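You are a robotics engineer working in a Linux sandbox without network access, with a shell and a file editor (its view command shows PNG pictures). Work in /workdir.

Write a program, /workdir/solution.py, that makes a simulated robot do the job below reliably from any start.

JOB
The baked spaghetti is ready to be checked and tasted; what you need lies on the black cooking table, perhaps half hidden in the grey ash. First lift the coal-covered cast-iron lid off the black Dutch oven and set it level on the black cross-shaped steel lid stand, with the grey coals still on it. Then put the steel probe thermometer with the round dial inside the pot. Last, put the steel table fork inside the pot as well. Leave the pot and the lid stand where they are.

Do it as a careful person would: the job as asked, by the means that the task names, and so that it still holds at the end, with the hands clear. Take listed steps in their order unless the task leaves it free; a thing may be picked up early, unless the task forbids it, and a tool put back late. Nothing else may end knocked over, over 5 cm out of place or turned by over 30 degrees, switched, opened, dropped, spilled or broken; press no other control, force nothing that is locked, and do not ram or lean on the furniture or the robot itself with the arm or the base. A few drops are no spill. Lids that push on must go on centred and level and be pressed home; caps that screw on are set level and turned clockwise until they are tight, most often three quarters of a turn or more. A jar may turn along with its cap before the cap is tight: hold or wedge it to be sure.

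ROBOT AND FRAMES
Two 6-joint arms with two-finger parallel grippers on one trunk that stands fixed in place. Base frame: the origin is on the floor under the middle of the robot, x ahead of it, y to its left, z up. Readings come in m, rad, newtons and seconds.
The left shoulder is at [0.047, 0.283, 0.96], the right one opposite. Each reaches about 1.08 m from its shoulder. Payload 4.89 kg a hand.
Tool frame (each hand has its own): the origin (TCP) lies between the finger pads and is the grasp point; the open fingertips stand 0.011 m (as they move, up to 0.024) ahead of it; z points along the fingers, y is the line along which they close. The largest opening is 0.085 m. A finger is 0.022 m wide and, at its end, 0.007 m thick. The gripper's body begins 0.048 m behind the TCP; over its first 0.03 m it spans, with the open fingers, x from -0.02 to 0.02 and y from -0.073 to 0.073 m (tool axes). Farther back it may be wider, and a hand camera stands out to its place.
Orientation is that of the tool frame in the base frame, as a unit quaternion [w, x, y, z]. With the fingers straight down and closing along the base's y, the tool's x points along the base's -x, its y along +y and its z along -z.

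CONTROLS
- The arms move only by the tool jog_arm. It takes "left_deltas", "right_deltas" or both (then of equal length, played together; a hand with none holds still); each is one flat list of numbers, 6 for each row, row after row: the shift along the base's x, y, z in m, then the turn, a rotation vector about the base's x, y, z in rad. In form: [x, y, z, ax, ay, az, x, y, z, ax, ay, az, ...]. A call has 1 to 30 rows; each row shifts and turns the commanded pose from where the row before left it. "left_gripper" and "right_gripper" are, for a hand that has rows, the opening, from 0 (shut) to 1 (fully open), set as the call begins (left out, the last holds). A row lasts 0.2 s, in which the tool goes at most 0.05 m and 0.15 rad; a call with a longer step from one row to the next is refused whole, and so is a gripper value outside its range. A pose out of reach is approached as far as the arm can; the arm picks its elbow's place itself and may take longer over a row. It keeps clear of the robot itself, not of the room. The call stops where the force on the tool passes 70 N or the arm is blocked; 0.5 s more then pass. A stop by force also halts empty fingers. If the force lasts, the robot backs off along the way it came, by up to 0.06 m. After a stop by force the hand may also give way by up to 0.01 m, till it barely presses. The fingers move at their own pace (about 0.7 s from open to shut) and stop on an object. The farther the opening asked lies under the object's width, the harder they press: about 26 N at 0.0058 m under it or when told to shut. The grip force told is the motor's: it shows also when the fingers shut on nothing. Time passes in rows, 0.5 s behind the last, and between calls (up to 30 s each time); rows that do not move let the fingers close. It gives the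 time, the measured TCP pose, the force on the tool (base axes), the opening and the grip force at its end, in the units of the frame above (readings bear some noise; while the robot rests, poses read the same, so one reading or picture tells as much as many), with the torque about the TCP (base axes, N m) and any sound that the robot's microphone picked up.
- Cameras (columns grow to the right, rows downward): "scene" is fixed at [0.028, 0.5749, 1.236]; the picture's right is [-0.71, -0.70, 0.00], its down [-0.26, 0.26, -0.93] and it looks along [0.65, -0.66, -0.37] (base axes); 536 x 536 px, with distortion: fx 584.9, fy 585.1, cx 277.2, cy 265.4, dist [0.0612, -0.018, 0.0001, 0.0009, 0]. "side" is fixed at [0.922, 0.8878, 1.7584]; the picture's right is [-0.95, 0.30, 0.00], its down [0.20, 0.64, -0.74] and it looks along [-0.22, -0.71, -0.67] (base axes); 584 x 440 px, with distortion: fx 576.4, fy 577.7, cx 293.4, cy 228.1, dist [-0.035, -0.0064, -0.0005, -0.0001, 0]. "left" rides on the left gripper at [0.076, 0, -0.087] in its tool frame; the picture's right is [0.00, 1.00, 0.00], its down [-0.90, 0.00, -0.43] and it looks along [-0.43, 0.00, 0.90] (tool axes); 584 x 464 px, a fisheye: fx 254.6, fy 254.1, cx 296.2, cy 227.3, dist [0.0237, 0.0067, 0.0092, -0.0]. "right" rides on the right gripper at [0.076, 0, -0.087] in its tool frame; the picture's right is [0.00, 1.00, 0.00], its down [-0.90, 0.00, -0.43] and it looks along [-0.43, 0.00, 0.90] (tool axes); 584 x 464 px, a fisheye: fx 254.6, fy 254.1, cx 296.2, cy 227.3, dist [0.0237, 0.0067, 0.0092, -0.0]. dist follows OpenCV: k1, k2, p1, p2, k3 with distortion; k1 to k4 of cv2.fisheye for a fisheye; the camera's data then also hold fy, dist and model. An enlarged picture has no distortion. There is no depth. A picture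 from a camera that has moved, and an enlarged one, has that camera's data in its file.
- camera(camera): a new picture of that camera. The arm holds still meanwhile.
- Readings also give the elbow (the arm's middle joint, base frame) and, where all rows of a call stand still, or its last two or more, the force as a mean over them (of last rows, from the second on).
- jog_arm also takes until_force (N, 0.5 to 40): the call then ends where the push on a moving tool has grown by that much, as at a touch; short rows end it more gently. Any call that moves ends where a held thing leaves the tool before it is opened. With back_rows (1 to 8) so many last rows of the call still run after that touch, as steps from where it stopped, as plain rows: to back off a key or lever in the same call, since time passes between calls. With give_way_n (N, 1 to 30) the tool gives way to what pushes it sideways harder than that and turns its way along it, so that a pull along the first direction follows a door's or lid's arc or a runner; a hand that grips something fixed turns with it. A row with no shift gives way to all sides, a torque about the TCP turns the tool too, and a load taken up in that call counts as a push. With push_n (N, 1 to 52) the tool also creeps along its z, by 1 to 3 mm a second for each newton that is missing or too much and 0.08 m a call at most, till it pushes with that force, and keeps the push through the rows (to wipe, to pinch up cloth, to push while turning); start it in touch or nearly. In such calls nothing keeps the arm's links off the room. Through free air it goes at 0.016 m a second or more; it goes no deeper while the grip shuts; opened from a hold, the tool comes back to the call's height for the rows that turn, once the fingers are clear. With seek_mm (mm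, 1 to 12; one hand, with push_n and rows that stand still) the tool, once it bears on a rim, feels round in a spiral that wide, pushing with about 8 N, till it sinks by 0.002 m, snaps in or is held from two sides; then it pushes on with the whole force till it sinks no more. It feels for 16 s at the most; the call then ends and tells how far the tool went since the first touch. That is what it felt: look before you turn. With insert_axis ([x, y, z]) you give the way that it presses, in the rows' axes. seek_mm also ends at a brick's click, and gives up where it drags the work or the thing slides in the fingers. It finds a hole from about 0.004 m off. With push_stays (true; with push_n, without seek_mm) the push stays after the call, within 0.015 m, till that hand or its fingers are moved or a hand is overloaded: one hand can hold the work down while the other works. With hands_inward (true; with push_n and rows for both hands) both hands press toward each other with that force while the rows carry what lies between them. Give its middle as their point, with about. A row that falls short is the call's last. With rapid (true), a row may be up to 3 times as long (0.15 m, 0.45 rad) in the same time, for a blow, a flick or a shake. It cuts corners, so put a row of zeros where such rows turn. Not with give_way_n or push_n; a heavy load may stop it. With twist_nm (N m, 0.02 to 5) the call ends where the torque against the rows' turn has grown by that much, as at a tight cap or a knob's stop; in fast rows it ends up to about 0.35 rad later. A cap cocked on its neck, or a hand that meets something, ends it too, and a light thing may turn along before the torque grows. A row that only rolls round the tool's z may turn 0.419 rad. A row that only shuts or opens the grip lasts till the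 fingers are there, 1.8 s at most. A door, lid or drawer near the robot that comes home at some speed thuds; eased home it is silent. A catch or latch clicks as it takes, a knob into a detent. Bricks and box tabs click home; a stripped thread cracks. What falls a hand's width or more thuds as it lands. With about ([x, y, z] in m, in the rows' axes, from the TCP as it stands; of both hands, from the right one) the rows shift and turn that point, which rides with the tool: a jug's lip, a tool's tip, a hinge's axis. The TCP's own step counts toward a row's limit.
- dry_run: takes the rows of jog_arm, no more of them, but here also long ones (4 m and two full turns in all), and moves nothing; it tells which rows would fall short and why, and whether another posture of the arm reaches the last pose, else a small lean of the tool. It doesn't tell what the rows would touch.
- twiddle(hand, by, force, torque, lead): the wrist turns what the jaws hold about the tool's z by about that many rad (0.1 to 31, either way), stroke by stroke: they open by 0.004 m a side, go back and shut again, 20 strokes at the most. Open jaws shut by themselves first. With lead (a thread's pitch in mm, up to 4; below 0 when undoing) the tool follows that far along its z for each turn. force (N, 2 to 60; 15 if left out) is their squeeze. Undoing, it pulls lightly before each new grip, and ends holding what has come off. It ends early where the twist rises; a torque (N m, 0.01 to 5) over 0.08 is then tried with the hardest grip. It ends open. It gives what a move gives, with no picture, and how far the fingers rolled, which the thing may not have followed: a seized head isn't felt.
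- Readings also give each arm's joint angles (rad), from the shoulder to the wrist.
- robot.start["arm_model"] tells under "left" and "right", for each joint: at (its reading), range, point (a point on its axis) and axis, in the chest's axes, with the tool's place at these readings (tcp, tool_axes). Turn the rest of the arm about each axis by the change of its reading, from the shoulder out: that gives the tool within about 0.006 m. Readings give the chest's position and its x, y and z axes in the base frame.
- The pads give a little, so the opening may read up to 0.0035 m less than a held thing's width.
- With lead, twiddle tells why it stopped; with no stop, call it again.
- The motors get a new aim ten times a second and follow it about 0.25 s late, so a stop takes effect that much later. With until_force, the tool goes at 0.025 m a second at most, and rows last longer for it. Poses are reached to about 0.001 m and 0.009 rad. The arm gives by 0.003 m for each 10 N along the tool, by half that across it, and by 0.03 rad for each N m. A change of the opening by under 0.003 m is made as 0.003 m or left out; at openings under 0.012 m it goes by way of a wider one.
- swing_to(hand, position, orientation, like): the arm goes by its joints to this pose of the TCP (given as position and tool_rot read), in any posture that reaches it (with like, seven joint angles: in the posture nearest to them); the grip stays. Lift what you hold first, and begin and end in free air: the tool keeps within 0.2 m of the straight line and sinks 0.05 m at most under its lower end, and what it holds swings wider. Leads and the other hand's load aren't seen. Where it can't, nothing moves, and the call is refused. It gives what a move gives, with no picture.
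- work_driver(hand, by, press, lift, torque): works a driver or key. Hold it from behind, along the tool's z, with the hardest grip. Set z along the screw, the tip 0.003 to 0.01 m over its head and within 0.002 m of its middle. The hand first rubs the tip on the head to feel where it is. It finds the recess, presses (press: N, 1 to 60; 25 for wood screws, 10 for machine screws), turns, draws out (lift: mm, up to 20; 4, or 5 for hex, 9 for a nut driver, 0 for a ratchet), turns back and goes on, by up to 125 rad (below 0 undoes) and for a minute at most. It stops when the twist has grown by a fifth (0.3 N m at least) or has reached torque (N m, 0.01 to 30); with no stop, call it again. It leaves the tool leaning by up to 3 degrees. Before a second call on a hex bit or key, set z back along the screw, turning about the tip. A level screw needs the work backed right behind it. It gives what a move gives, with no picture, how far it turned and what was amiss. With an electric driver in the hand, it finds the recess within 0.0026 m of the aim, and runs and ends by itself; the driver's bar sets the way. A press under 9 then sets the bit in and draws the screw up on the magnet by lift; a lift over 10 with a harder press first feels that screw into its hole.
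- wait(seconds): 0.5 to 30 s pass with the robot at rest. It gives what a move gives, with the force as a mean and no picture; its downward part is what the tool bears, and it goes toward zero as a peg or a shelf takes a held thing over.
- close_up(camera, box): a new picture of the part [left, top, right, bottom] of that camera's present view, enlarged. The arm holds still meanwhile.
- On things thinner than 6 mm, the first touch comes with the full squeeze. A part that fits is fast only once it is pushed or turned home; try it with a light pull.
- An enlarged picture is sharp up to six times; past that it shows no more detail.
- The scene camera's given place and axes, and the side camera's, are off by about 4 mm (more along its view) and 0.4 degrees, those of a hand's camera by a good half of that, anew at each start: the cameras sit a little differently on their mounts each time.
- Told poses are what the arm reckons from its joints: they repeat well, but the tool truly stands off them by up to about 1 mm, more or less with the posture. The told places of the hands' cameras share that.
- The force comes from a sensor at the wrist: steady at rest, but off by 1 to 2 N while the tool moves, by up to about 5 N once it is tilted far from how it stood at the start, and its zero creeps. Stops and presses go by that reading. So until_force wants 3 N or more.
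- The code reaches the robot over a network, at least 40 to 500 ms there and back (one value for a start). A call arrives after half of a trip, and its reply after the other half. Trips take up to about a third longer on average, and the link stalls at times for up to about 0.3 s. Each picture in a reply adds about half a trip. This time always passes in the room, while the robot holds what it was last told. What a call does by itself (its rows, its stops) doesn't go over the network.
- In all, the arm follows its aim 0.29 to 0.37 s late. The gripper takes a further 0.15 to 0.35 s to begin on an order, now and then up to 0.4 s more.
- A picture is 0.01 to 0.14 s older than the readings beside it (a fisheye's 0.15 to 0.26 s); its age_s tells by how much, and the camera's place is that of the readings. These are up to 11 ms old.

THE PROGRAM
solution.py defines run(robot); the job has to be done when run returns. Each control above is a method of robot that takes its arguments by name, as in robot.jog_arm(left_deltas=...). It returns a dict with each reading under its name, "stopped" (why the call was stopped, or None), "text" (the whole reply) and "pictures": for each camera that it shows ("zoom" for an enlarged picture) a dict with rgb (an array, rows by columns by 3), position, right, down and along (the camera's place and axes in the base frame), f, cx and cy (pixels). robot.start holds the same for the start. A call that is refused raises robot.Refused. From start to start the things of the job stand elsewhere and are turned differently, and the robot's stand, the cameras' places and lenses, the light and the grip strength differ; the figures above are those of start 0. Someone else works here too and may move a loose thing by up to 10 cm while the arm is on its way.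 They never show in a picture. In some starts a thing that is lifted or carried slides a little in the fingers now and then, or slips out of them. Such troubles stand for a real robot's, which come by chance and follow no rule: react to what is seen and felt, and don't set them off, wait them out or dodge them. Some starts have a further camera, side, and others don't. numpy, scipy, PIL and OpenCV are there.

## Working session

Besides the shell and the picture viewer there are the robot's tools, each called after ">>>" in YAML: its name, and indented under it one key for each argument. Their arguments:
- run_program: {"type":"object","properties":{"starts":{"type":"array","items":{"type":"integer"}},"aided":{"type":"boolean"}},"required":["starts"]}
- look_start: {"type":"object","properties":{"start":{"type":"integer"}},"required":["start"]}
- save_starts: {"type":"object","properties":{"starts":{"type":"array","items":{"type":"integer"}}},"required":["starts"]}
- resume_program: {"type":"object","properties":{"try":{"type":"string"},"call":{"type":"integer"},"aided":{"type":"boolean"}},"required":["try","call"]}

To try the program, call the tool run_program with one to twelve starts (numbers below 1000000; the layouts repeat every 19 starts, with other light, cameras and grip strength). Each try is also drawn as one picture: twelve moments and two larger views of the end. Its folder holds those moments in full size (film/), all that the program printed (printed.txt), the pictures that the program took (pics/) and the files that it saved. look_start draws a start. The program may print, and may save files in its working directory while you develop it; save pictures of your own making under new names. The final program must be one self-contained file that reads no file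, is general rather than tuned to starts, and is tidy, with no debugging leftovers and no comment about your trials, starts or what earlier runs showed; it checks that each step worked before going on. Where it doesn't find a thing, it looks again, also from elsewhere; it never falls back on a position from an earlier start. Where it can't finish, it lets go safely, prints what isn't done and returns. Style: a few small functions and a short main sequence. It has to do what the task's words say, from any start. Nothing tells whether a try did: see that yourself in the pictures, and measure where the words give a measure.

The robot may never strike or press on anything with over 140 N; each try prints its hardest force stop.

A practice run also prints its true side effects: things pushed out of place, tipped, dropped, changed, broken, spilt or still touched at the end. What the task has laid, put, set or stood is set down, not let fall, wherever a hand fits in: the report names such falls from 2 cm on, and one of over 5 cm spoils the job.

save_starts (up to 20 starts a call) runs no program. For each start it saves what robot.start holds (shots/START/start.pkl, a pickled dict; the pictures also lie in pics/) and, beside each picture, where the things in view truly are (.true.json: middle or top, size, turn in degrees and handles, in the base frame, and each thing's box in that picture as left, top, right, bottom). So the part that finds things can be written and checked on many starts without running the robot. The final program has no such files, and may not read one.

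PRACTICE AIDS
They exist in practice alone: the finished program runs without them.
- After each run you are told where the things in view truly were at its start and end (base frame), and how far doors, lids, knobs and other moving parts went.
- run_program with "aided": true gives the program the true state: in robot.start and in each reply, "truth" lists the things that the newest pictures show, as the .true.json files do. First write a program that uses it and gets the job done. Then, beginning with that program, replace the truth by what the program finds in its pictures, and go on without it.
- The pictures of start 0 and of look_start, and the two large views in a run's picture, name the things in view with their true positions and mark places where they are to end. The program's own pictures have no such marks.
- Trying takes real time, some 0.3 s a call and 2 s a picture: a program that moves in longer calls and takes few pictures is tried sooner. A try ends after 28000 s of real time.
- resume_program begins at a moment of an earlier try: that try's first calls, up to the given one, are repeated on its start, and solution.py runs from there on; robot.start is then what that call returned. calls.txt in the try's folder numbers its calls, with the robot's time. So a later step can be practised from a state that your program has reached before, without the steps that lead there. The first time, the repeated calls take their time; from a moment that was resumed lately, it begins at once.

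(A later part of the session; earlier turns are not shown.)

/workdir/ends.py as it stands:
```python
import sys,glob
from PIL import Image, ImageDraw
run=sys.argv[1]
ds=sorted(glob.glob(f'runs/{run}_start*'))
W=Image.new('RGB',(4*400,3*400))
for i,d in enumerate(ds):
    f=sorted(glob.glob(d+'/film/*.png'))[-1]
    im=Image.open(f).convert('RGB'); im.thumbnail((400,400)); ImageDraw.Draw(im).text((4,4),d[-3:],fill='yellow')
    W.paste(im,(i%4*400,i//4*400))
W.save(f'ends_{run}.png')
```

View /workdir/ends_061.png

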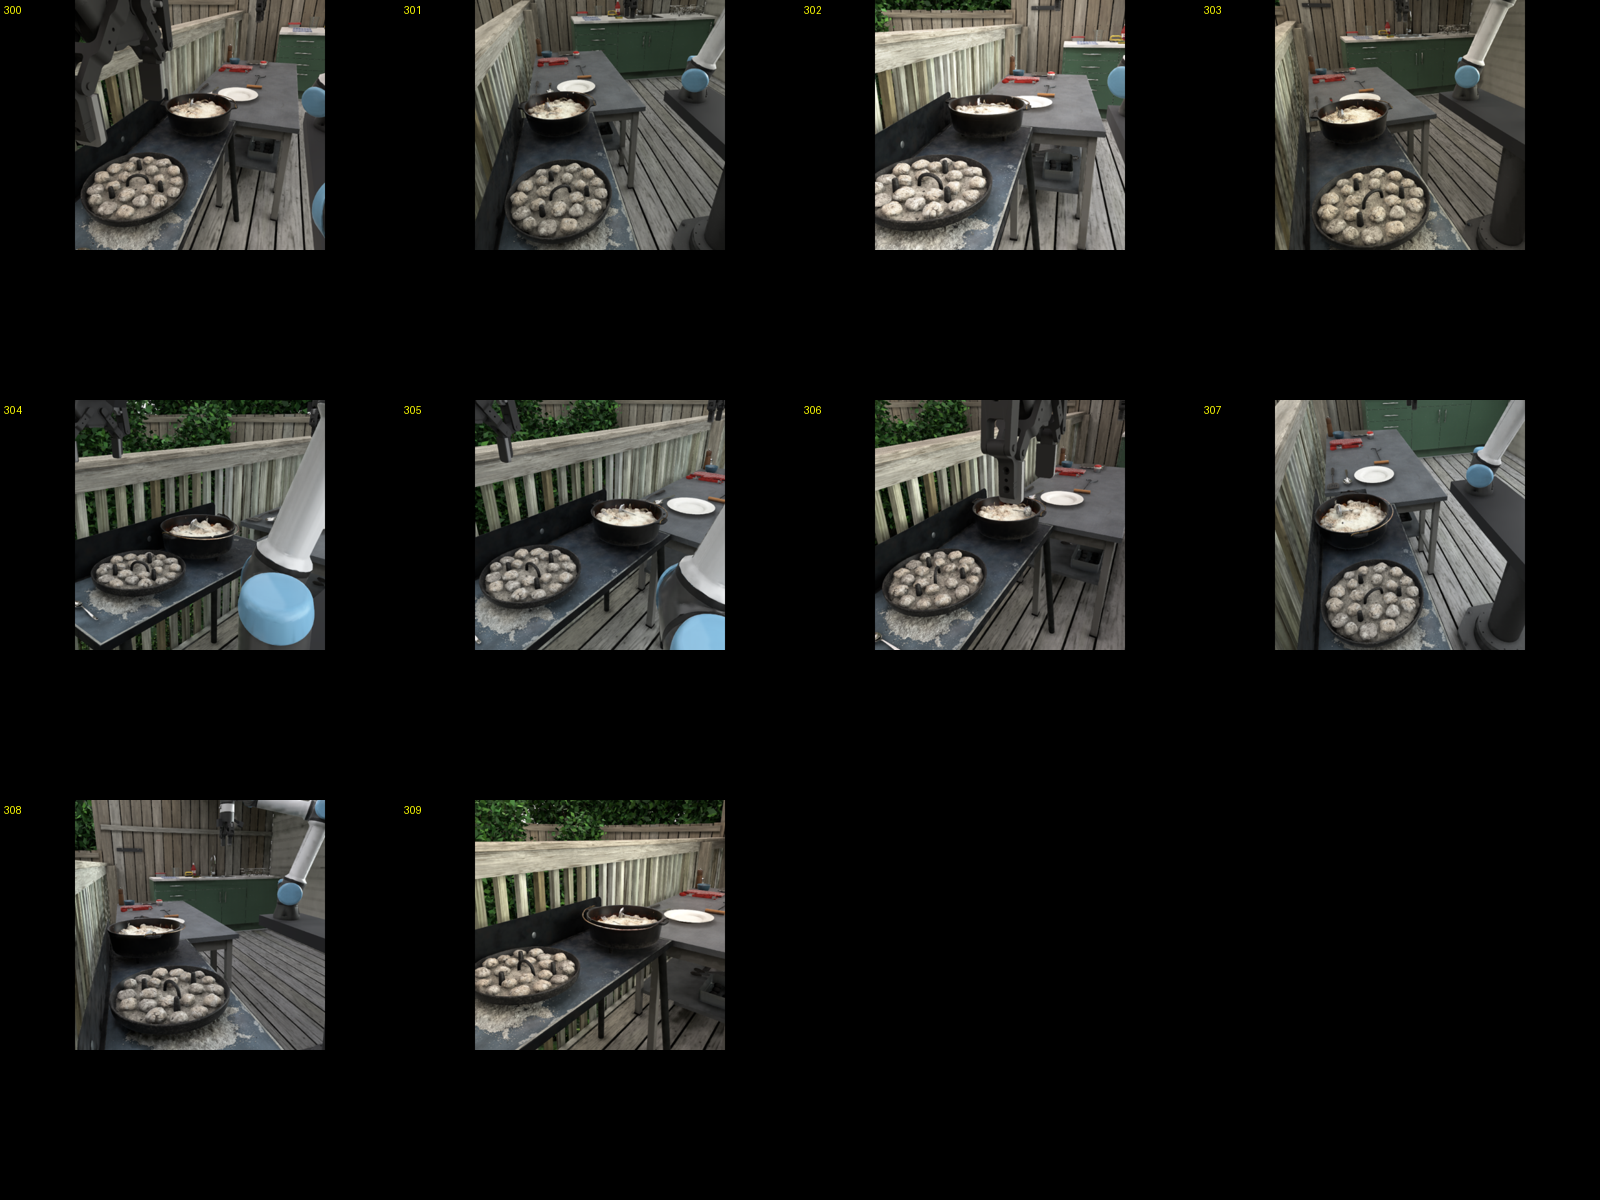

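>>> run_program:
  starts: [310,311,312,313,314,315,316,317,318]
  aided: false

```text
start 310: the program ran to its end; ended at 337 s after 127 calls; force stops 0; side effects: none; picture: runs/062_start310/film.png
truly, at the start (base frame, m): dutch oven lid middle [0.82, -0.371, 0.863], turned -180.0 degrees; lid stand top top [0.87, 0.16, 0.737], turned -135.0 degrees; probe thermometer middle [0.67, -0.071, 0.714], turned -90.0 degrees; dutch oven middle [0.821, -0.369, 0.777], turned -180.0 degrees; fork middle [0.71, 0.205, 0.71], turned 0.0 degrees; ashed coal middle [0.693, -0.355, 0.856], turned -61.0 degrees; ashed coal middle [0.708, -0.301, 0.858], turned 155.0 degrees; ashed coal middle [0.698, -0.41, 0.862], turned 77.0 degrees; ashed coal middle [0.749, -0.367, 0.861], turned -76.0 degrees; ashed coal middle [0.751, -0.267, 0.86], turned -105.0 degrees; ashed coal middle [0.733, -0.461, 0.86], turned -3.0 degrees; ashed coal middle [0.783, -0.329, 0.858], turned -92.0 degrees; ashed coal middle [0.776, -0.424, 0.861], turned 35.0 degrees; ashed coal middle [0.805, -0.279, 0.859], turned -139.0 degrees; ashed coal middle [0.79, -0.493, 0.857], turned -118.0 degrees; ashed coal middle [0.85, -0.312, 0.86], turned 66.0 degrees
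truly, at the end (base frame, m): dutch oven lid middle [0.859, 0.162, 0.761], turned 121.0 degrees; lid stand top top [0.87, 0.16, 0.737], turned -135.0 degrees; probe thermometer middle [0.852, -0.312, 0.807], turned -49.0 degrees; dutch oven middle [0.821, -0.369, 0.777], turned -180.0 degrees; fork middle [0.832, -0.401, 0.805], turned -15.0 degrees
truly, parts that move: thermometer needle turns from -83 (shut) to 186 (open) degrees: -0.6 at the start, -0.6 to 27.1 on the way, 27.1 at the end; wire bail turns from 0 (shut) to 90 (open) degrees: -0 at the start, -0 to -0 on the way, -0 at the end
Done: lid on its stand
Done: thermometer in the pot
Done: fork in the pot

start 311: the program ran to its end; ended at 328 s after 126 calls; force stops 0; side effects: none; picture: runs/062_start311/film.png
truly, at the start (base frame, m): dutch oven lid middle [0.756, -0.357, 0.863], turned -92.0 degrees; lid stand top top [0.82, 0.16, 0.737], turned -135.0 degrees; probe thermometer middle [0.62, -0.071, 0.714], turned -90.0 degrees; dutch oven middle [0.755, -0.356, 0.777], turned -92.0 degrees; fork middle [0.66, 0.205, 0.71], turned 0.0 degrees; ashed coal middle [0.632, -0.327, 0.858], turned 58.0 degrees; ashed coal middle [0.664, -0.37, 0.859], turned -51.0 degrees; ashed coal middle [0.699, -0.325, 0.86], turned 154.0 degrees; ashed coal middle [0.66, -0.276, 0.856], turned -112.0 degrees; ashed coal middle [0.65, -0.424, 0.86], turned -17.0 degrees; ashed coal middle [0.713, -0.393, 0.858], turned -4.0 degrees; ashed coal middle [0.695, -0.238, 0.862], turned 0.0 degrees; ashed coal middle [0.752, -0.28, 0.86], turned 103.0 degrees; ashed coal middle [0.751, -0.428, 0.861], turned 12.0 degrees; ashed coal middle [0.684, -0.467, 0.858], turned -117.0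 degrees; ashed coal middle [0.746, -0.229, 0.857], turned -63.0 degrees
truly, at the end (base frame, m): dutch oven lid middle [0.812, 0.161, 0.761], turned -62.0 degrees; lid stand top top [0.82, 0.16, 0.737], turned -135.0 degrees; probe thermometer middle [0.752, -0.444, 0.8], turned -157.0 degrees; dutch oven middle [0.755, -0.356, 0.777], turned -92.0 degrees; fork middle [0.783, -0.339, 0.807], turned -15.0 degrees
truly, parts that move: thermometer needle turns from -83 (shut) to 186 (open) degrees: -0.6 at the start, -0.6 to -0.6 on the way, -0.6 at the end; wire bail turns from 0 (shut) to 90 (open) degrees: -0 at the start, -0 to -0 on the way, -0 at the end
Done: lid on its stand
Done: thermometer in the pot
Done: fork in the pot

start 312: the program ran to its end; ended at 381 s after 161 calls; force stops 0; side effects: none; picture: runs/062_start312/film.png
truly, at the start (base frame, m): dutch oven lid middle [0.888, -0.44, 0.863], turned -10.0 degrees; lid stand top top [0.93, -0.059, 0.737], turned -38.0 degrees; probe thermometer middle [0.72, -0.171, 0.714], turned -90.0 degrees; dutch oven middle [0.887, -0.441, 0.777], turned -10.0 degrees; fork middle [0.76, 0.105, 0.71], turned 0.0 degrees; ashed coal middle [0.76, -0.432, 0.857], turned 18.0 degrees; ashed coal middle [0.777, -0.375, 0.86], turned 95.0 degrees; ashed coal middle [0.761, -0.483, 0.862], turned 82.0 degrees; ashed coal middle [0.811, -0.433, 0.86], turned -175.0 degrees
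truly, at the end (base frame, m): dutch oven lid middle [0.919, -0.054, 0.761], turned 5.0 degrees; lid stand top top [0.93, -0.059, 0.737], turned -38.0 degrees; probe thermometer middle [0.886, -0.494, 0.803], turned -162.0 degrees; dutch oven middle [0.887, -0.441, 0.777], turned -10.0 degrees; fork middle [0.904, -0.409, 0.805], turned -3.0 degrees
truly, parts that move: wire bail turns from 0 (shut) to 90 (open) degrees: -0 at the start, -0 to -0 on the way, -0 at the end; thermometer needle turns from -83 (shut) to 186 (open) degrees: -0.6 at the start, -0.6 to -0.6 on the way, -0.6 at the end
Done: lid on its stand
Done: thermometer in the pot
Trying again, as the fork slipped out of the fingers.
Done: fork in the pot

start 313: the program ran to its end; ended at 325 s after 127 calls; force stops 0; side effects: none; picture: runs/062_start313/film.png
truly, at the start (base frame, m): dutch oven lid middle [0.934, -0.405, 0.863], turned -89.0 degrees; lid stand top top [0.92, 0.06, 0.737], turned -135.0 degrees; probe thermometer middle [0.72, -0.171, 0.714], turned -90.0 degrees; dutch oven middle [0.934, -0.404, 0.777], turned -89.0 degrees; fork middle [0.76, 0.105, 0.71], turned 0.0 degrees
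truly, at the end (base frame, m): dutch oven lid middle [0.909, 0.066, 0.761], turned -54.0 degrees; lid stand top top [0.92, 0.06, 0.737], turned -135.0 degrees; probe thermometer middle [0.931, -0.464, 0.801], turned -168.0 degrees; dutch oven middle [0.934, -0.404, 0.777], turned -89.0 degrees; fork middle [0.954, -0.377, 0.806], turned 0.0 degrees
truly, parts that move: thermometer needle turns from -83 (shut) to 186 (open) degrees: -0.6 at the start, -0.6 to -0.6 on the way, -0.6 at the end; wire bail turns from 0 (shut) to 90 (open) degrees: -0 at the start, -0 to -0 on the way, -0 at the end
Done: lid on its stand
Done: thermometer in the pot
Done: fork in the pot

start 314: the program ran to its end; ended at 310 s after 126 calls; force stops 0; side effects: none; picture: runs/062_start314/film.png
truly, at the start (base frame, m): dutch oven lid middle [0.939, -0.088, 0.868], turned -90.0 degrees; lid stand top top [0.92, 0.26, 0.737], turned -135.0 degrees; probe thermometer middle [0.72, 0.029, 0.714], turned -90.0 degrees; dutch oven middle [0.937, -0.087, 0.777], turned -90.0 degrees; fork middle [0.76, 0.305, 0.71], turned 0.0 degrees
truly, at the end (base frame, m): dutch oven lid middle [0.91, 0.261, 0.761], turned -90.0 degrees; lid stand top top [0.92, 0.26, 0.737], turned -135.0 degrees; probe thermometer middle [0.894, -0.16, 0.803], turned 166.0 degrees; dutch oven middle [0.937, -0.087, 0.777], turned -90.0 degrees; fork middle [0.956, -0.058, 0.806], turned 0.0 degrees
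truly, parts that move: thermometer needle turns from -83 (shut) to 186 (open) degrees: -0.6 at the start, -0.6 to -0.6 on the way, -0.6 at the end; wire bail turns from 0 (shut) to 90 (open) degrees: -0 at the start, -0 to -0 on the way, -0 at the end
Done: lid on its stand
Done: thermometer in the pot
Done: fork in the pot

start 315: the program ran to its end; ended at 309 s after 127 calls; force stops 0; side effects: none; picture: runs/062_start315/film.png
truly, at the start (base frame, m): dutch oven lid middle [0.756, -0.323, 0.863], turned -3.0 degrees; lid stand top top [0.77, 0.16, 0.737], turned -135.0 degrees; probe thermometer middle [0.57, -0.071, 0.714], turned -90.0 degrees; dutch oven middle [0.755, -0.324, 0.777], turned -3.0 degrees; fork middle [0.61, 0.205, 0.71], turned 0.0 degrees; ashed coal middle [0.638, -0.272, 0.86], turned 102.0 degrees; ashed coal middle [0.627, -0.331, 0.857], turned 26.0 degrees; ashed coal middle [0.678, -0.326, 0.86], turned -168.0 degrees; ashed coal middle [0.635, -0.382, 0.862], turned 89.0 degrees; ashed coal middle [0.712, -0.285, 0.858], turned -56.0 degrees; ashed coal middle [0.672, -0.225, 0.857], turned 69.0 degrees; ashed coal middle [0.727, -0.236, 0.861], turned -170.0 degrees; ashed coal middle [0.723, -0.38, 0.86], turned -117.0 degrees; ashed coal middle [0.673, -0.418, 0.856], turned -23.0 degrees; ashed coal middle [0.74, -0.191, 0.857], turned 160.0 degrees; ashed coal middle [0.803, -0.271, 0.861], turned -148.0 degrees
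truly, at the end (base frame, m): dutch oven lid middle [0.756, 0.164, 0.761], turned 27.0 degrees; lid stand top top [0.77, 0.16, 0.737], turned -135.0 degrees; probe thermometer middle [0.754, -0.373, 0.804], turned -162.0 degrees; dutch oven middle [0.755, -0.324, 0.777], turned -3.0 degrees; fork middle [0.779, -0.292, 0.804], turned -1.0 degrees
truly, parts that move: wire bail turns from 0 (shut) to 90 (open) degrees: -0 at the start, -0 to -0 on the way, -0 at the end; thermometer needle turns from -83 (shut) to 186 (open) degrees: -0.6 at the start, -0.6 to -0.6 on the way, -0.6 at the end
Done: lid on its stand
Done: thermometer in the pot
Done: fork in the pot

start 316: the program ran to its end; ended at 319 s after 127 calls; force stops 0; side effects: none; picture: runs/062_start316/film.png
truly, at the start (base frame, m): dutch oven lid middle [0.794, -0.364, 0.863], turned 89.0 degrees; lid stand top top [0.87, 0.16, 0.737], turned -135.0 degrees; probe thermometer middle [0.67, -0.071, 0.714], turned -90.0 degrees; dutch oven middle [0.796, -0.365, 0.777], turned 89.0 degrees; fork middle [0.71, 0.205, 0.71], turned 0.0 degrees; ashed coal middle [0.673, -0.332, 0.857], turned 151.0 degrees; ashed coal middle [0.663, -0.384, 0.857], turned -108.0 degrees; ashed coal middle [0.705, -0.275, 0.86], turned -94.0 degrees; ashed coal middle [0.709, -0.396, 0.861], turned -78.0 degrees; ashed coal middle [0.742, -0.319, 0.861], turned -56.0 degrees; wire bail middle [0.701, -0.361, 0.835], turned to -0.0 degrees (shut 0.0, open 90.0); ashed coal middle [0.699, -0.451, 0.857], turned 160.0 degrees; ashed coal middle [0.758, -0.242, 0.862], turned -14.0 degrees; ashed coal middle [0.758, -0.409, 0.858], turned 35.0 degrees; ashed coal middle [0.799, -0.293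, 0.861], turned -168.0 degrees; ashed coal middle [0.748, -0.484, 0.86], turned -166.0 degrees
truly, at the end (base frame, m): dutch oven lid middle [0.861, 0.161, 0.761], turned 119.0 degrees; lid stand top top [0.87, 0.16, 0.737], turned -135.0 degrees; probe thermometer middle [0.829, -0.309, 0.804], turned -49.0 degrees; dutch oven middle [0.796, -0.365, 0.777], turned 89.0 degrees; fork middle [0.812, -0.394, 0.807], turned -14.0 degrees
truly, parts that move: wire bail turns from 0 (shut) to 90 (open) degrees: -0 at the start, -0 to -0 on the way, -0 at the end; thermometer needle turns from -83 (shut) to 186 (open) degrees: -0.6 at the start, -0.6 to 27.2 on the way, 27.2 at the end
Done: lid on its stand
Done: thermometer in the pot
Done: fork in the pot

start 317: the program ran to its end; ended at 321 s after 127 calls; force stops 0; side effects: none; picture: runs/062_start317/film.png
truly, at the start (base frame, m): dutch oven lid middle [0.658, -0.312, 0.863], turned -88.0 degrees; lid stand top top [0.72, 0.21, 0.737], turned -135.0 degrees; probe thermometer middle [0.52, -0.021, 0.714], turned -90.0 degrees; dutch oven middle [0.657, -0.311, 0.777], turned -88.0 degrees; fork middle [0.56, 0.255, 0.71], turned 0.0 degrees; ashed coal middle [0.59, -0.197, 0.862], turned 3.0 degrees; ashed coal middle [0.557, -0.238, 0.856], turned -108.0 degrees; ashed coal middle [0.532, -0.29, 0.858], turned 62.0 degrees; ashed coal middle [0.599, -0.284, 0.86], turned 158.0 degrees; ashed coal middle [0.567, -0.33, 0.859], turned -47.0 degrees; ashed coal middle [0.649, -0.235, 0.86], turned 107.0 degrees; ashed coal middle [0.64, -0.185, 0.857], turned -60.0 degrees; ashed coal middle [0.618, -0.35, 0.858], turned -1.0 degrees; ashed coal middle [0.557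, -0.385, 0.86], turned -13.0 degrees; ashed coal middle [0.699, -0.19, 0.86], turned 17.0 degrees; ashed coal middle [0.692, -0.266, 0.858], turned -142.0 degrees
truly, at the end (base frame, m): dutch oven lid middle [0.702, 0.212, 0.761], turned -148.0 degrees; lid stand top top [0.72, 0.21, 0.737], turned -135.0 degrees; probe thermometer middle [0.656, -0.369, 0.802], turned -166.0 degrees; dutch oven middle [0.657, -0.311, 0.777], turned -88.0 degrees; fork middle [0.676, -0.28, 0.806], turned 1.0 degrees
truly, parts that move: thermometer needle turns from -83 (shut) to 186 (open) degrees: -0.6 at the start, -0.6 to -0.6 on the way, -0.6 at the end; wire bail turns from 0 (shut) to 90 (open) degrees: -0 at the start, -0 to -0 on the way, -0 at the end
Done: lid on its stand
Done: thermometer in the pot
Done: fork in the pot

start 318: the program ran to its end; ended at 310 s after 129 calls; force stops 0; side effects: none; picture: runs/062_start318/film.png
truly, at the start (base frame, m): dutch oven lid middle [0.778, -0.246, 0.863], turned 90.0 degrees; lid stand top top [0.77, 0.16, 0.737], turned -135.0 degrees; probe thermometer middle [0.57, -0.071, 0.714], turned -90.0 degrees; dutch oven middle [0.78, -0.247, 0.777], turned 90.0 degrees; fork middle [0.61, 0.205, 0.71], turned 0.0 degrees; ashed coal middle [0.648, -0.269, 0.857], turned -107.0 degrees; ashed coal middle [0.656, -0.217, 0.857], turned 152.0 degrees; ashed coal middle [0.693, -0.279, 0.861], turned -77.0 degrees; ashed coal middle [0.685, -0.335, 0.857], turned 161.0 degrees; ashed coal middle [0.687, -0.159, 0.86], turned -93.0 degrees; wire bail middle [0.685, -0.245, 0.835], turned to -0.0 degrees (shut 0.0, open 90.0); ashed coal middle [0.725, -0.202, 0.861], turned -55.0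 degrees; ashed coal middle [0.743, -0.292, 0.858], turned 36.0 degrees; ashed coal middle [0.734, -0.367, 0.86], turned -165.0 degrees; ashed coal middle [0.739, -0.124, 0.862], turned -13.0 degrees; ashed coal middle [0.786, -0.323, 0.86], turned -75.0 degrees
truly, at the end (base frame, m): dutch oven lid middle [0.757, 0.165, 0.761], turned -155.0 degrees; lid stand top top [0.77, 0.16, 0.737], turned -135.0 degrees; probe thermometer middle [0.78, -0.295, 0.802], turned -165.0 degrees; dutch oven middle [0.78, -0.247, 0.777], turned 90.0 degrees; fork middle [0.801, -0.213, 0.803], turned 0.0 degrees
truly, parts that move: wire bail turns from 0 (shut) to 90 (open) degrees: -0 at the start, -0 to -0 on the way, -0 at the end; thermometer needle turns from -83 (shut) to 186 (open) degrees: -0.6 at the start, -0.6 to -0.6 on the way, -0.6 at the end
Done: lid on its stand
Done: thermometer in the pot
Done: fork in the pot
```

```bash
cd /workdir && cat runs/062_start312/printed.txt; echo ----; tail -n 70 runs/062_start312/calls.txt | cut -c1-260; ls runs/062_start312 runs/062_start312/pics runs/062_start312/film; python3 ends.py 062
```

```text
Done: lid on its stand
Done: thermometer in the pot
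Trying again, as the fork slipped out of the fingers.
Done: fork in the pot
----
92 203.2 s jog_arm
93 208.8 s jog_arm
94 211.6 s jog_arm
95 216.0 s jog_arm
96 219.0 s jog_arm
97 222.4 s jog_arm
98 224.0 s swing_to
99 225.2 s wait
100 225.4 s close_up
101 228.7 s swing_to
102 229.8 s wait
103 230.0 s close_up
104 233.6 s swing_to
105 236.8 s jog_arm
106 240.6 s jog_arm
107 241.8 s wait
108 241.9 s close_up
109 243.4 s jog_arm
110 244.8 s jog_arm
111 248.1 s jog_arm
112 254.1 s jog_arm
113 257.1 s jog_arm
114 258.5 s jog_arm
115 260.5 s jog_arm
116 263.0 s jog_arm
117 266.0 s jog_arm
118 270.2 s jog_arm
119 272.1 s swing_to
120 273.2 s wait
121 273.4 s close_up
122 276.7 s swing_to
123 277.8 s wait
124 278.0 s close_up
125 280.1 s swing_to
126 282.8 s swing_to
127 284.0 s wait
128 284.1 s close_up
129 288.5 s swing_to
130 289.7 s wait
131 289.8 s close_up
132 293.8 s swing_to
133 296.4 s swing_to
134 297.5 s wait
135 297.7 s close_up
136 301.0 s swing_to
137 302.2 s wait
138 302.3 s close_up
139 306.0 s swing_to
140 308.8 s jog_arm
141 312.6 s jog_arm
142 313.7 s wait
143 313.9 s close_up
144 315.4 s jog_arm
145 316.8 s jog_arm
146 320.0 s jog_arm
147 326.0 s jog_arm
148 329.0 s jog_arm
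149 330.4 s jog_arm
150 332.0 s jog_arm
151 337.4 s jog_arm
152 344.2 s jog_arm
153 351.0 s jog_arm
154 353.2 s jog_arm
155 359.0 s jog_arm
156 364.4 s jog_arm
157 367.2 s jog_arm
158 371.6 s jog_arm
159 374.6 s jog_arm
160 378.1 s jog_arm
161 381.0 s swing_to
runs/062_start312:
calls.txt
film
film.png
pics
printed.txt
solution.py

runs/062_start312/film:
00_0s.png
01_16s.png
02_44s.png
03_63s.png
04_86s.png
05_108s.png
06_140s.png
07_174s.png
08_209s.png
09_254s.png
10_326s.png
11_381s.png

runs/062_start312/pics:
000_left.json
000_left.png
000_right.json
000_right.png
000_scene.json
000_scene.png
000_side.json
000_side.png
003_zoom.json
003_zoom.png
007_zoom.json
007_zoom.png
010_zoom.json
010_zoom.png
015_zoom.json
015_zoom.png
019_zoom.json
019_zoom.png
023_zoom.json
023_zoom.png
027_zoom.json
027_zoom.png
030_zoom.json
030_zoom.png
035_zoom.json
035_zoom.png
039_zoom.json
039_zoom.png
044_zoom.json
044_zoom.png
048_zoom.json
048_zoom.png
053_zoom.json
053_zoom.png
086_zoom.json
086_zoom.png
090_zoom.json
090_zoom.png
093_zoom.json
093_zoom.png
097_zoom.json
097_zoom.png
103_zoom.json
103_zoom.png
127_zoom.json
127_zoom.png
130_zoom.json
130_zoom.png
136_zoom.json
136_zoom.png
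151_zoom.json
151_zoom.png
154_zoom.json
154_zoom.png
158_zoom.json
158_zoom.png
162_zoom.json
162_zoom.png
166_zoom.json
166_zoom.png
169_zoom.json
169_zoom.png
175_zoom.json
175_zoom.png
```

View /workdir/runs/062_start312/film.png

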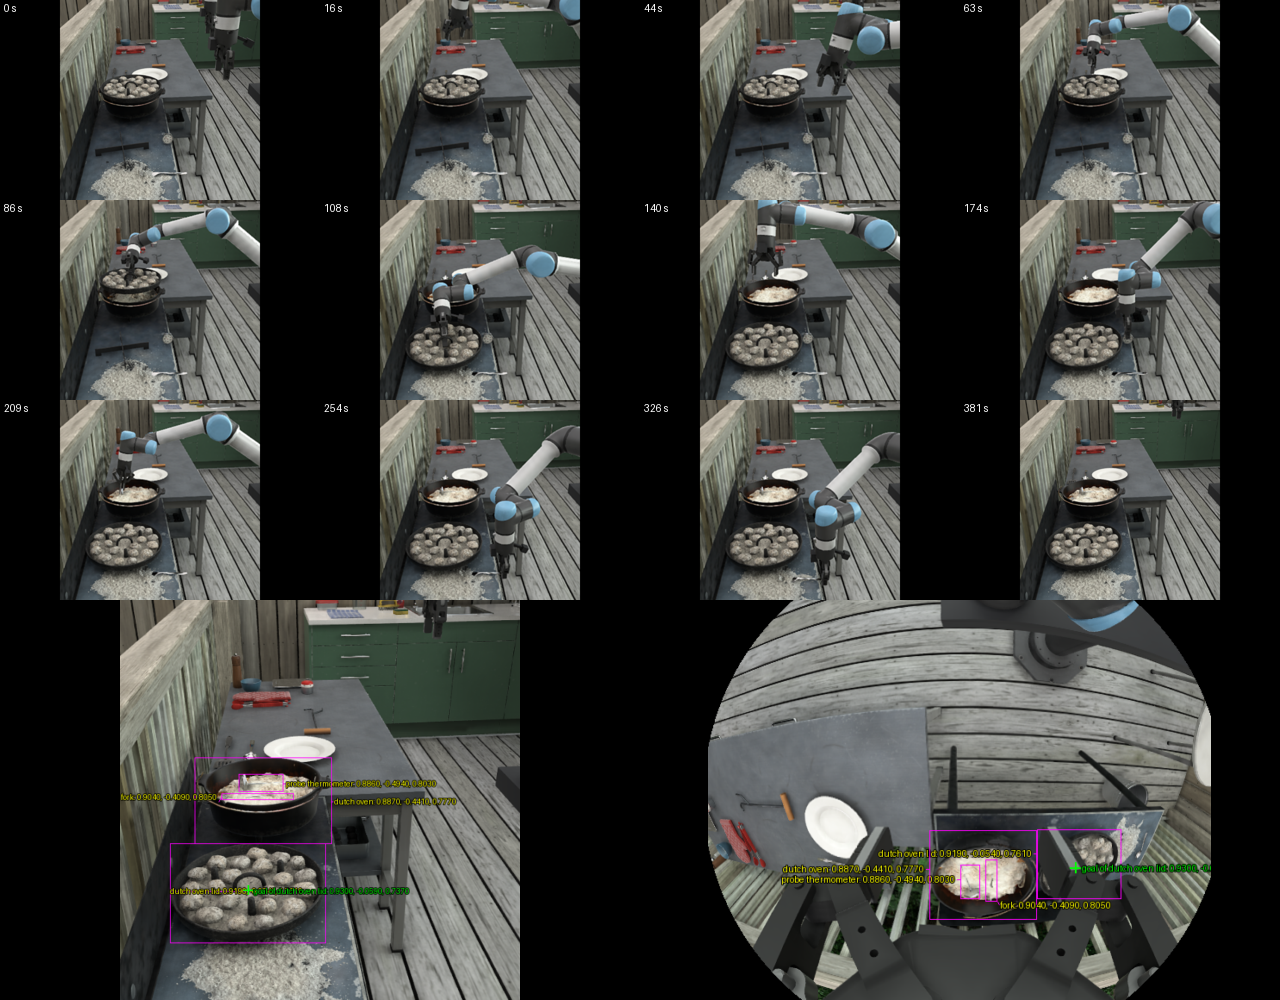

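```bash
cd /workdir && python3 - <<'E'
from PIL import Image, ImageDraw
names=['127','130','136','151','154','158','162','166','169','175']
W=400
im=Image.new('RGB',(W*5,W*2))
for i,n in enumerate(names):
    p=Image.open(f'runs/062_start312/pics/{n}_zoom.png').convert('RGB'); p.thumbnail((W,W))
    im.paste(p,((i%5)*W,(i//5)*W)); ImageDraw.Draw(im).text(((i%5)*W+4,(i//5)*W+4),n,fill='yellow')
im.save('slip312.png')
E
grep -n "slipped" -B25 -A12 solution.py | sed -n 1,160p
```

```text
935-    """The fork keeps off the thermometer; the thermometer leaves room for the fork and for the hand that brings it."""
936-    if thing is room.fork:
937-        return room.thermometer.rings()
938-    _, rest = plan_thing(room, room.fork, [])
939-    feet = room.fork.footing(rest.place, rest.heading) + 0.02 * UP
940-    return [post(feet[0], 0.06)] + [post(foot, 0.014) for foot in feet]
941-
942-
943-def pinch(arm, thing, grasp):
944-    """Feel down to the thing and close on it. Where the table is in the way, the fingertips stay just over it."""
945-    arm.go(level_with(drawn_back(grasp, 0.08), arm.aim), until_force=6)
946-    arm.go(drawn_back(grasp, 0.08), drawn_back(grasp, 0.03), until_force=6)
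947-    if not arm.move(grasp, speed=0.01, until_force=5):
948-        if arm.pose[2, 3] > grasp[2, 3] + 0.012:
949-            raise Setback(f'the fingers met something over the {thing.name}')
950-        arm.go(shifted(arm.aim, 0.002 * UP))
951-    arm.grip(0)
952-    if not arm.holds():
953-        raise Setback(f'the fingers missed the {thing.name}')
954-
955-
956-def carry(arm, thing, pose, **options):
957-    """Move with a thing in the fingers; False if it met something."""
958-    arrived = arm.move(pose, **options)
959-    if not arm.holds():
960:        raise Slip(f'the {thing.name} slipped out of the fingers')
961-    return arrived
962-
963-
964-def lay_down(arm, thing, way, down):
965-    """Carry a thing over the pot, lower it till it touches the food, let go, and make sure that it stays behind."""
966-    for pose in (*way, level_with(down, way[-1])):
967-        if not carry(arm, thing, pose, speed=0.07):
968-            raise Setback(f'the {thing.name} met something on its way')
969-    if carry(arm, thing, shifted(down, 0.02 * UP), speed=0.025, until_force=5):
970-        carry(arm, thing, shifted(down, -0.03 * UP), speed=0.008, until_force=3)
971-    if arm.pose[2, 3] > down[2, 3] + 0.035:
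972-        raise Setback(f'the {thing.name} met something over the food')
--
1005-    thing.place, thing.heading = rest.place, rest.heading
1006-
1007-
1008-def lay_anew(room, thing, before):
1009-    """Take a fallen thing up from the food and set it down properly; few tries, to spare the food."""
1010-    for _ in range(2):
1011-        try:
1012-            return transfer(room, thing)
1013-        except (Setback, Unfinished):
1014-            room.back_out()
1015-            if not shows_in_pot(room, thing, before):
1016-                raise Setback(f'the {thing.name} is no longer in the pot')
1017-    print(f'The {thing.name} was not set down by hand; it is left in the pot as it fell.')
1018-
1019-
1020-def put_in_pot(room, thing):
1021-    """A thermometer that falls far or lands upright is laid anew; a fork shows too faintly on the food for that."""
1022-    before = room.look_into_pot()
1023-    try:
1024-        transfer(room, thing)
1025-    except Slip:
1026-        fall = thing.place[2] - TABLE_HEIGHT - FOOD_LEVEL
1027-        room.back_out()
1028-        if not shows_in_pot(room, thing, before):
1029-            raise
1030:        print(f'The {thing.name} slipped out of the fingers and fell up to {100 * fall:.0f} cm into the pot.')
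1031-        if thing is room.thermometer and (thing.upright or fall > 0.04):
1032-            lay_anew(room, thing, before)
1033-
1034-
1035-# ---------------------------------------------------------------- the job
1036-
1037-def persist(step, room, thing):
1038-    """Try a step a few times. After a setback, back out and look for the thing anew."""
1039-    for _ in range(ATTEMPTS):
1040-        try:
1041-            return step(room, thing)
1042-        except Setback as setback:
```

View /workdir/slip312.png

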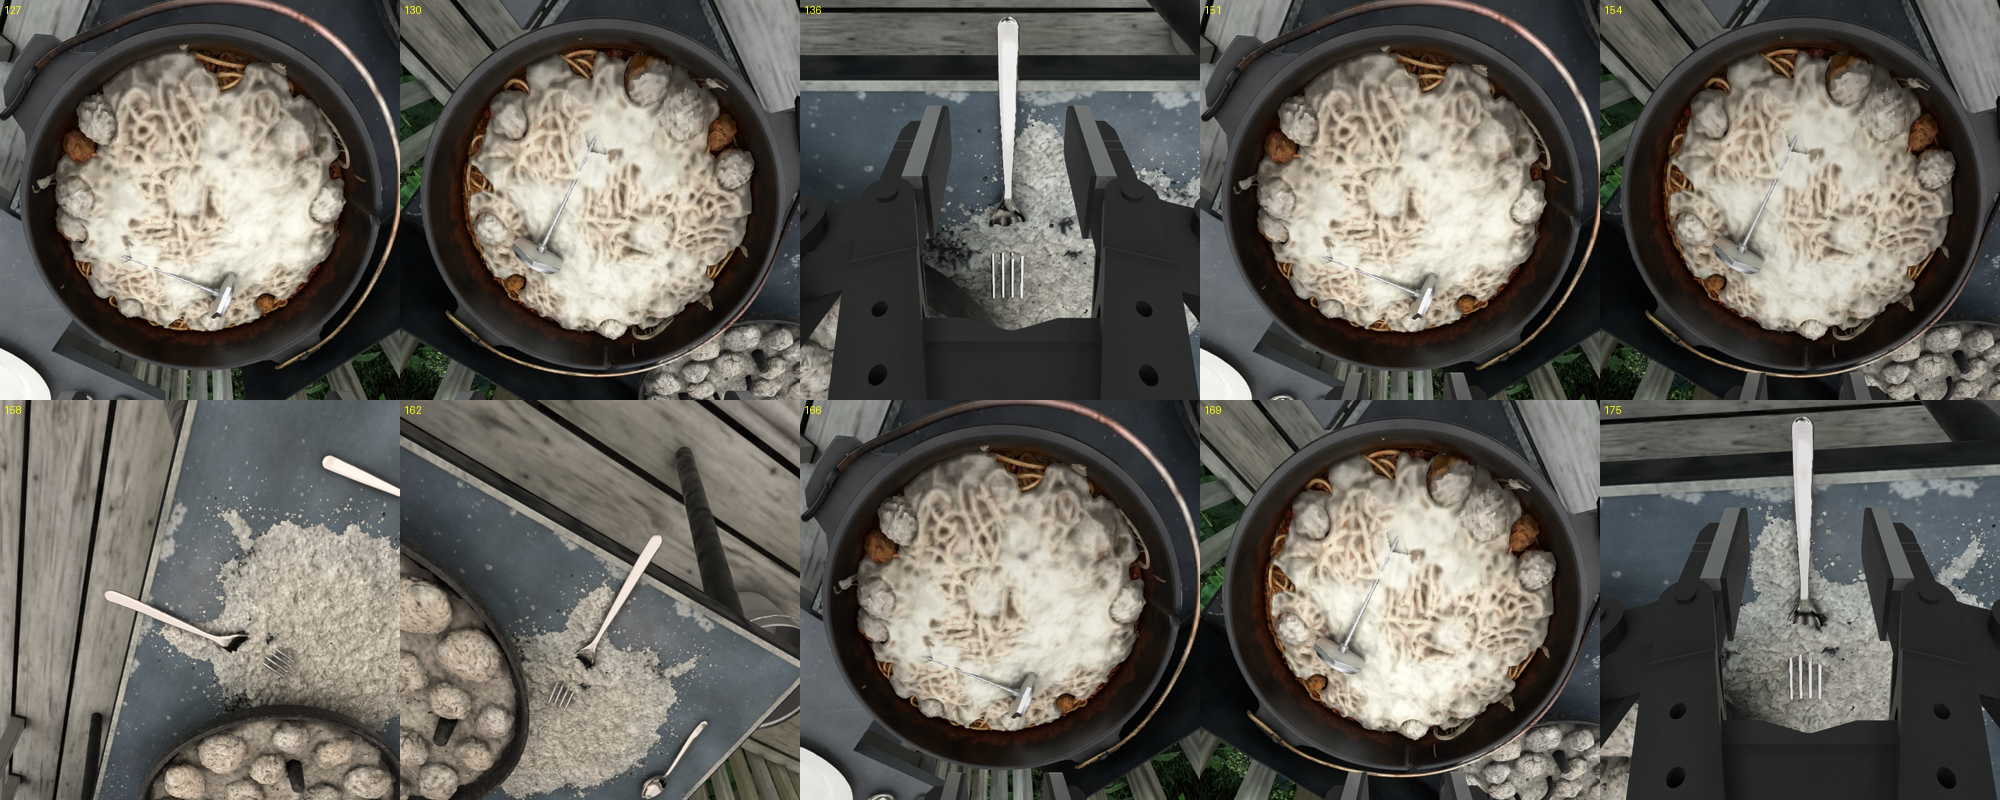

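View /workdir/ends_062.png

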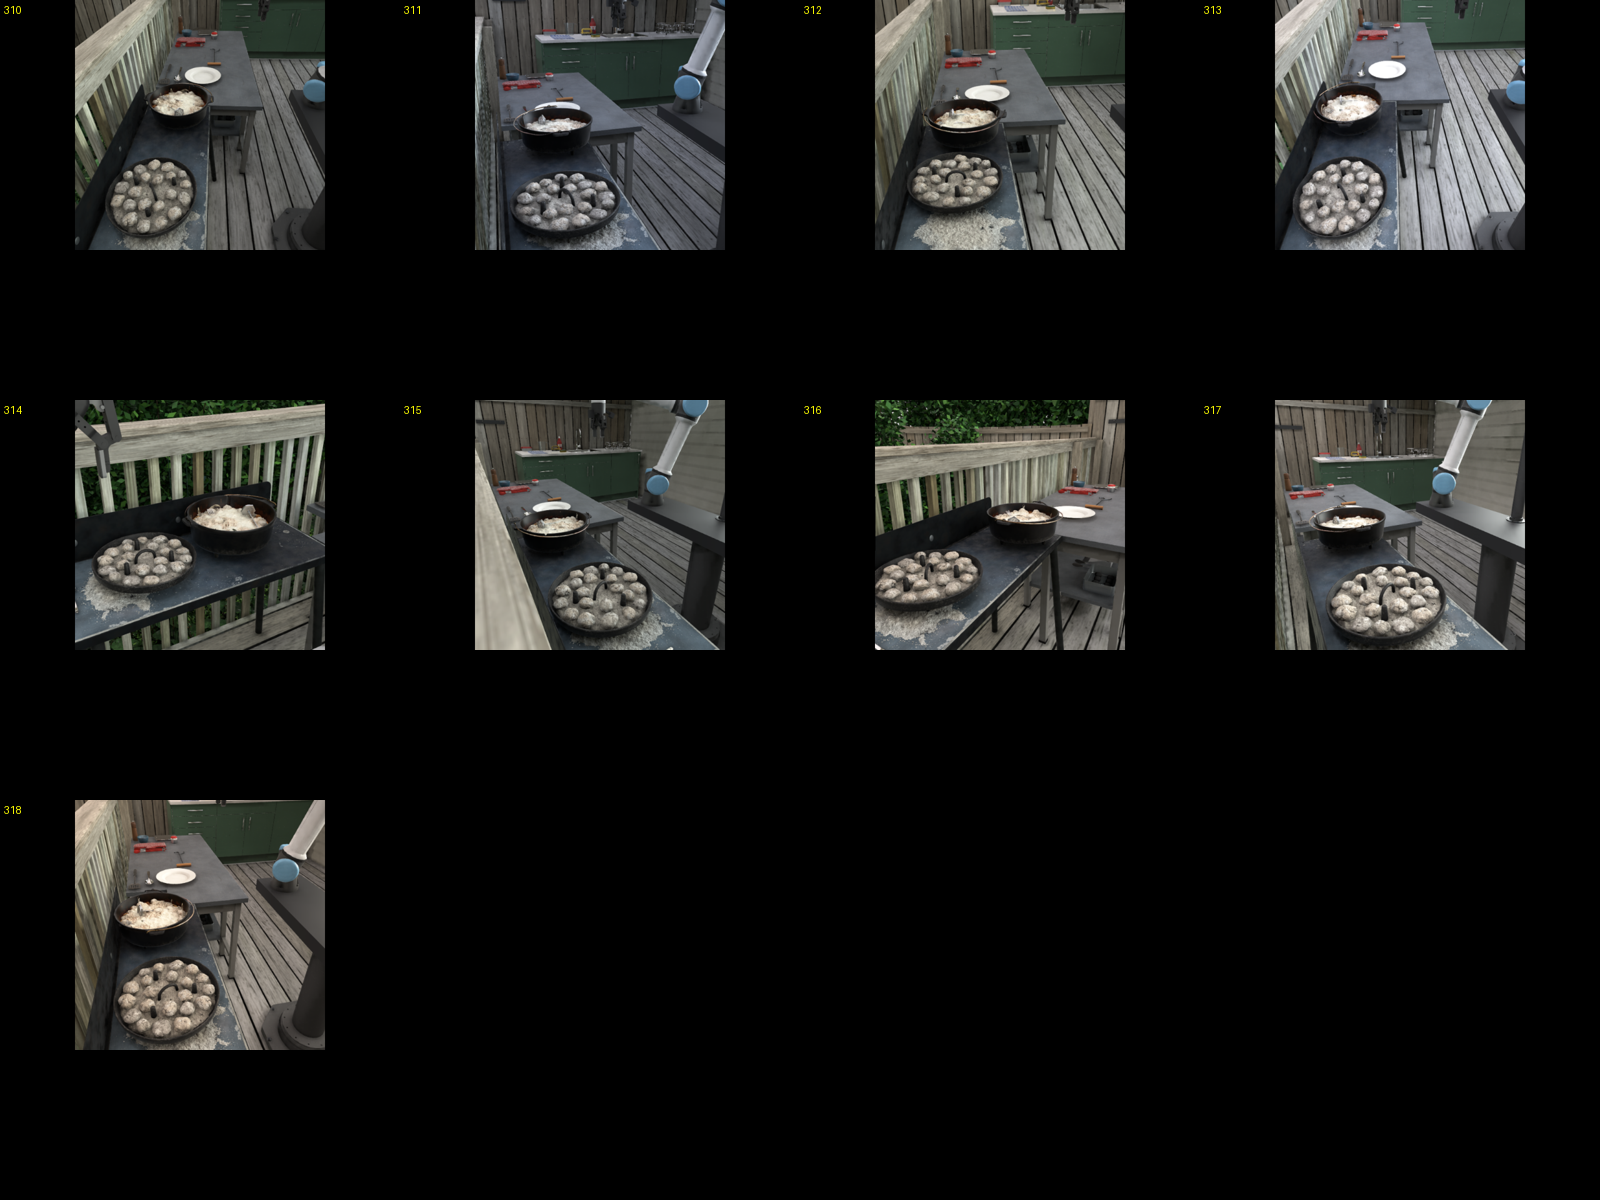

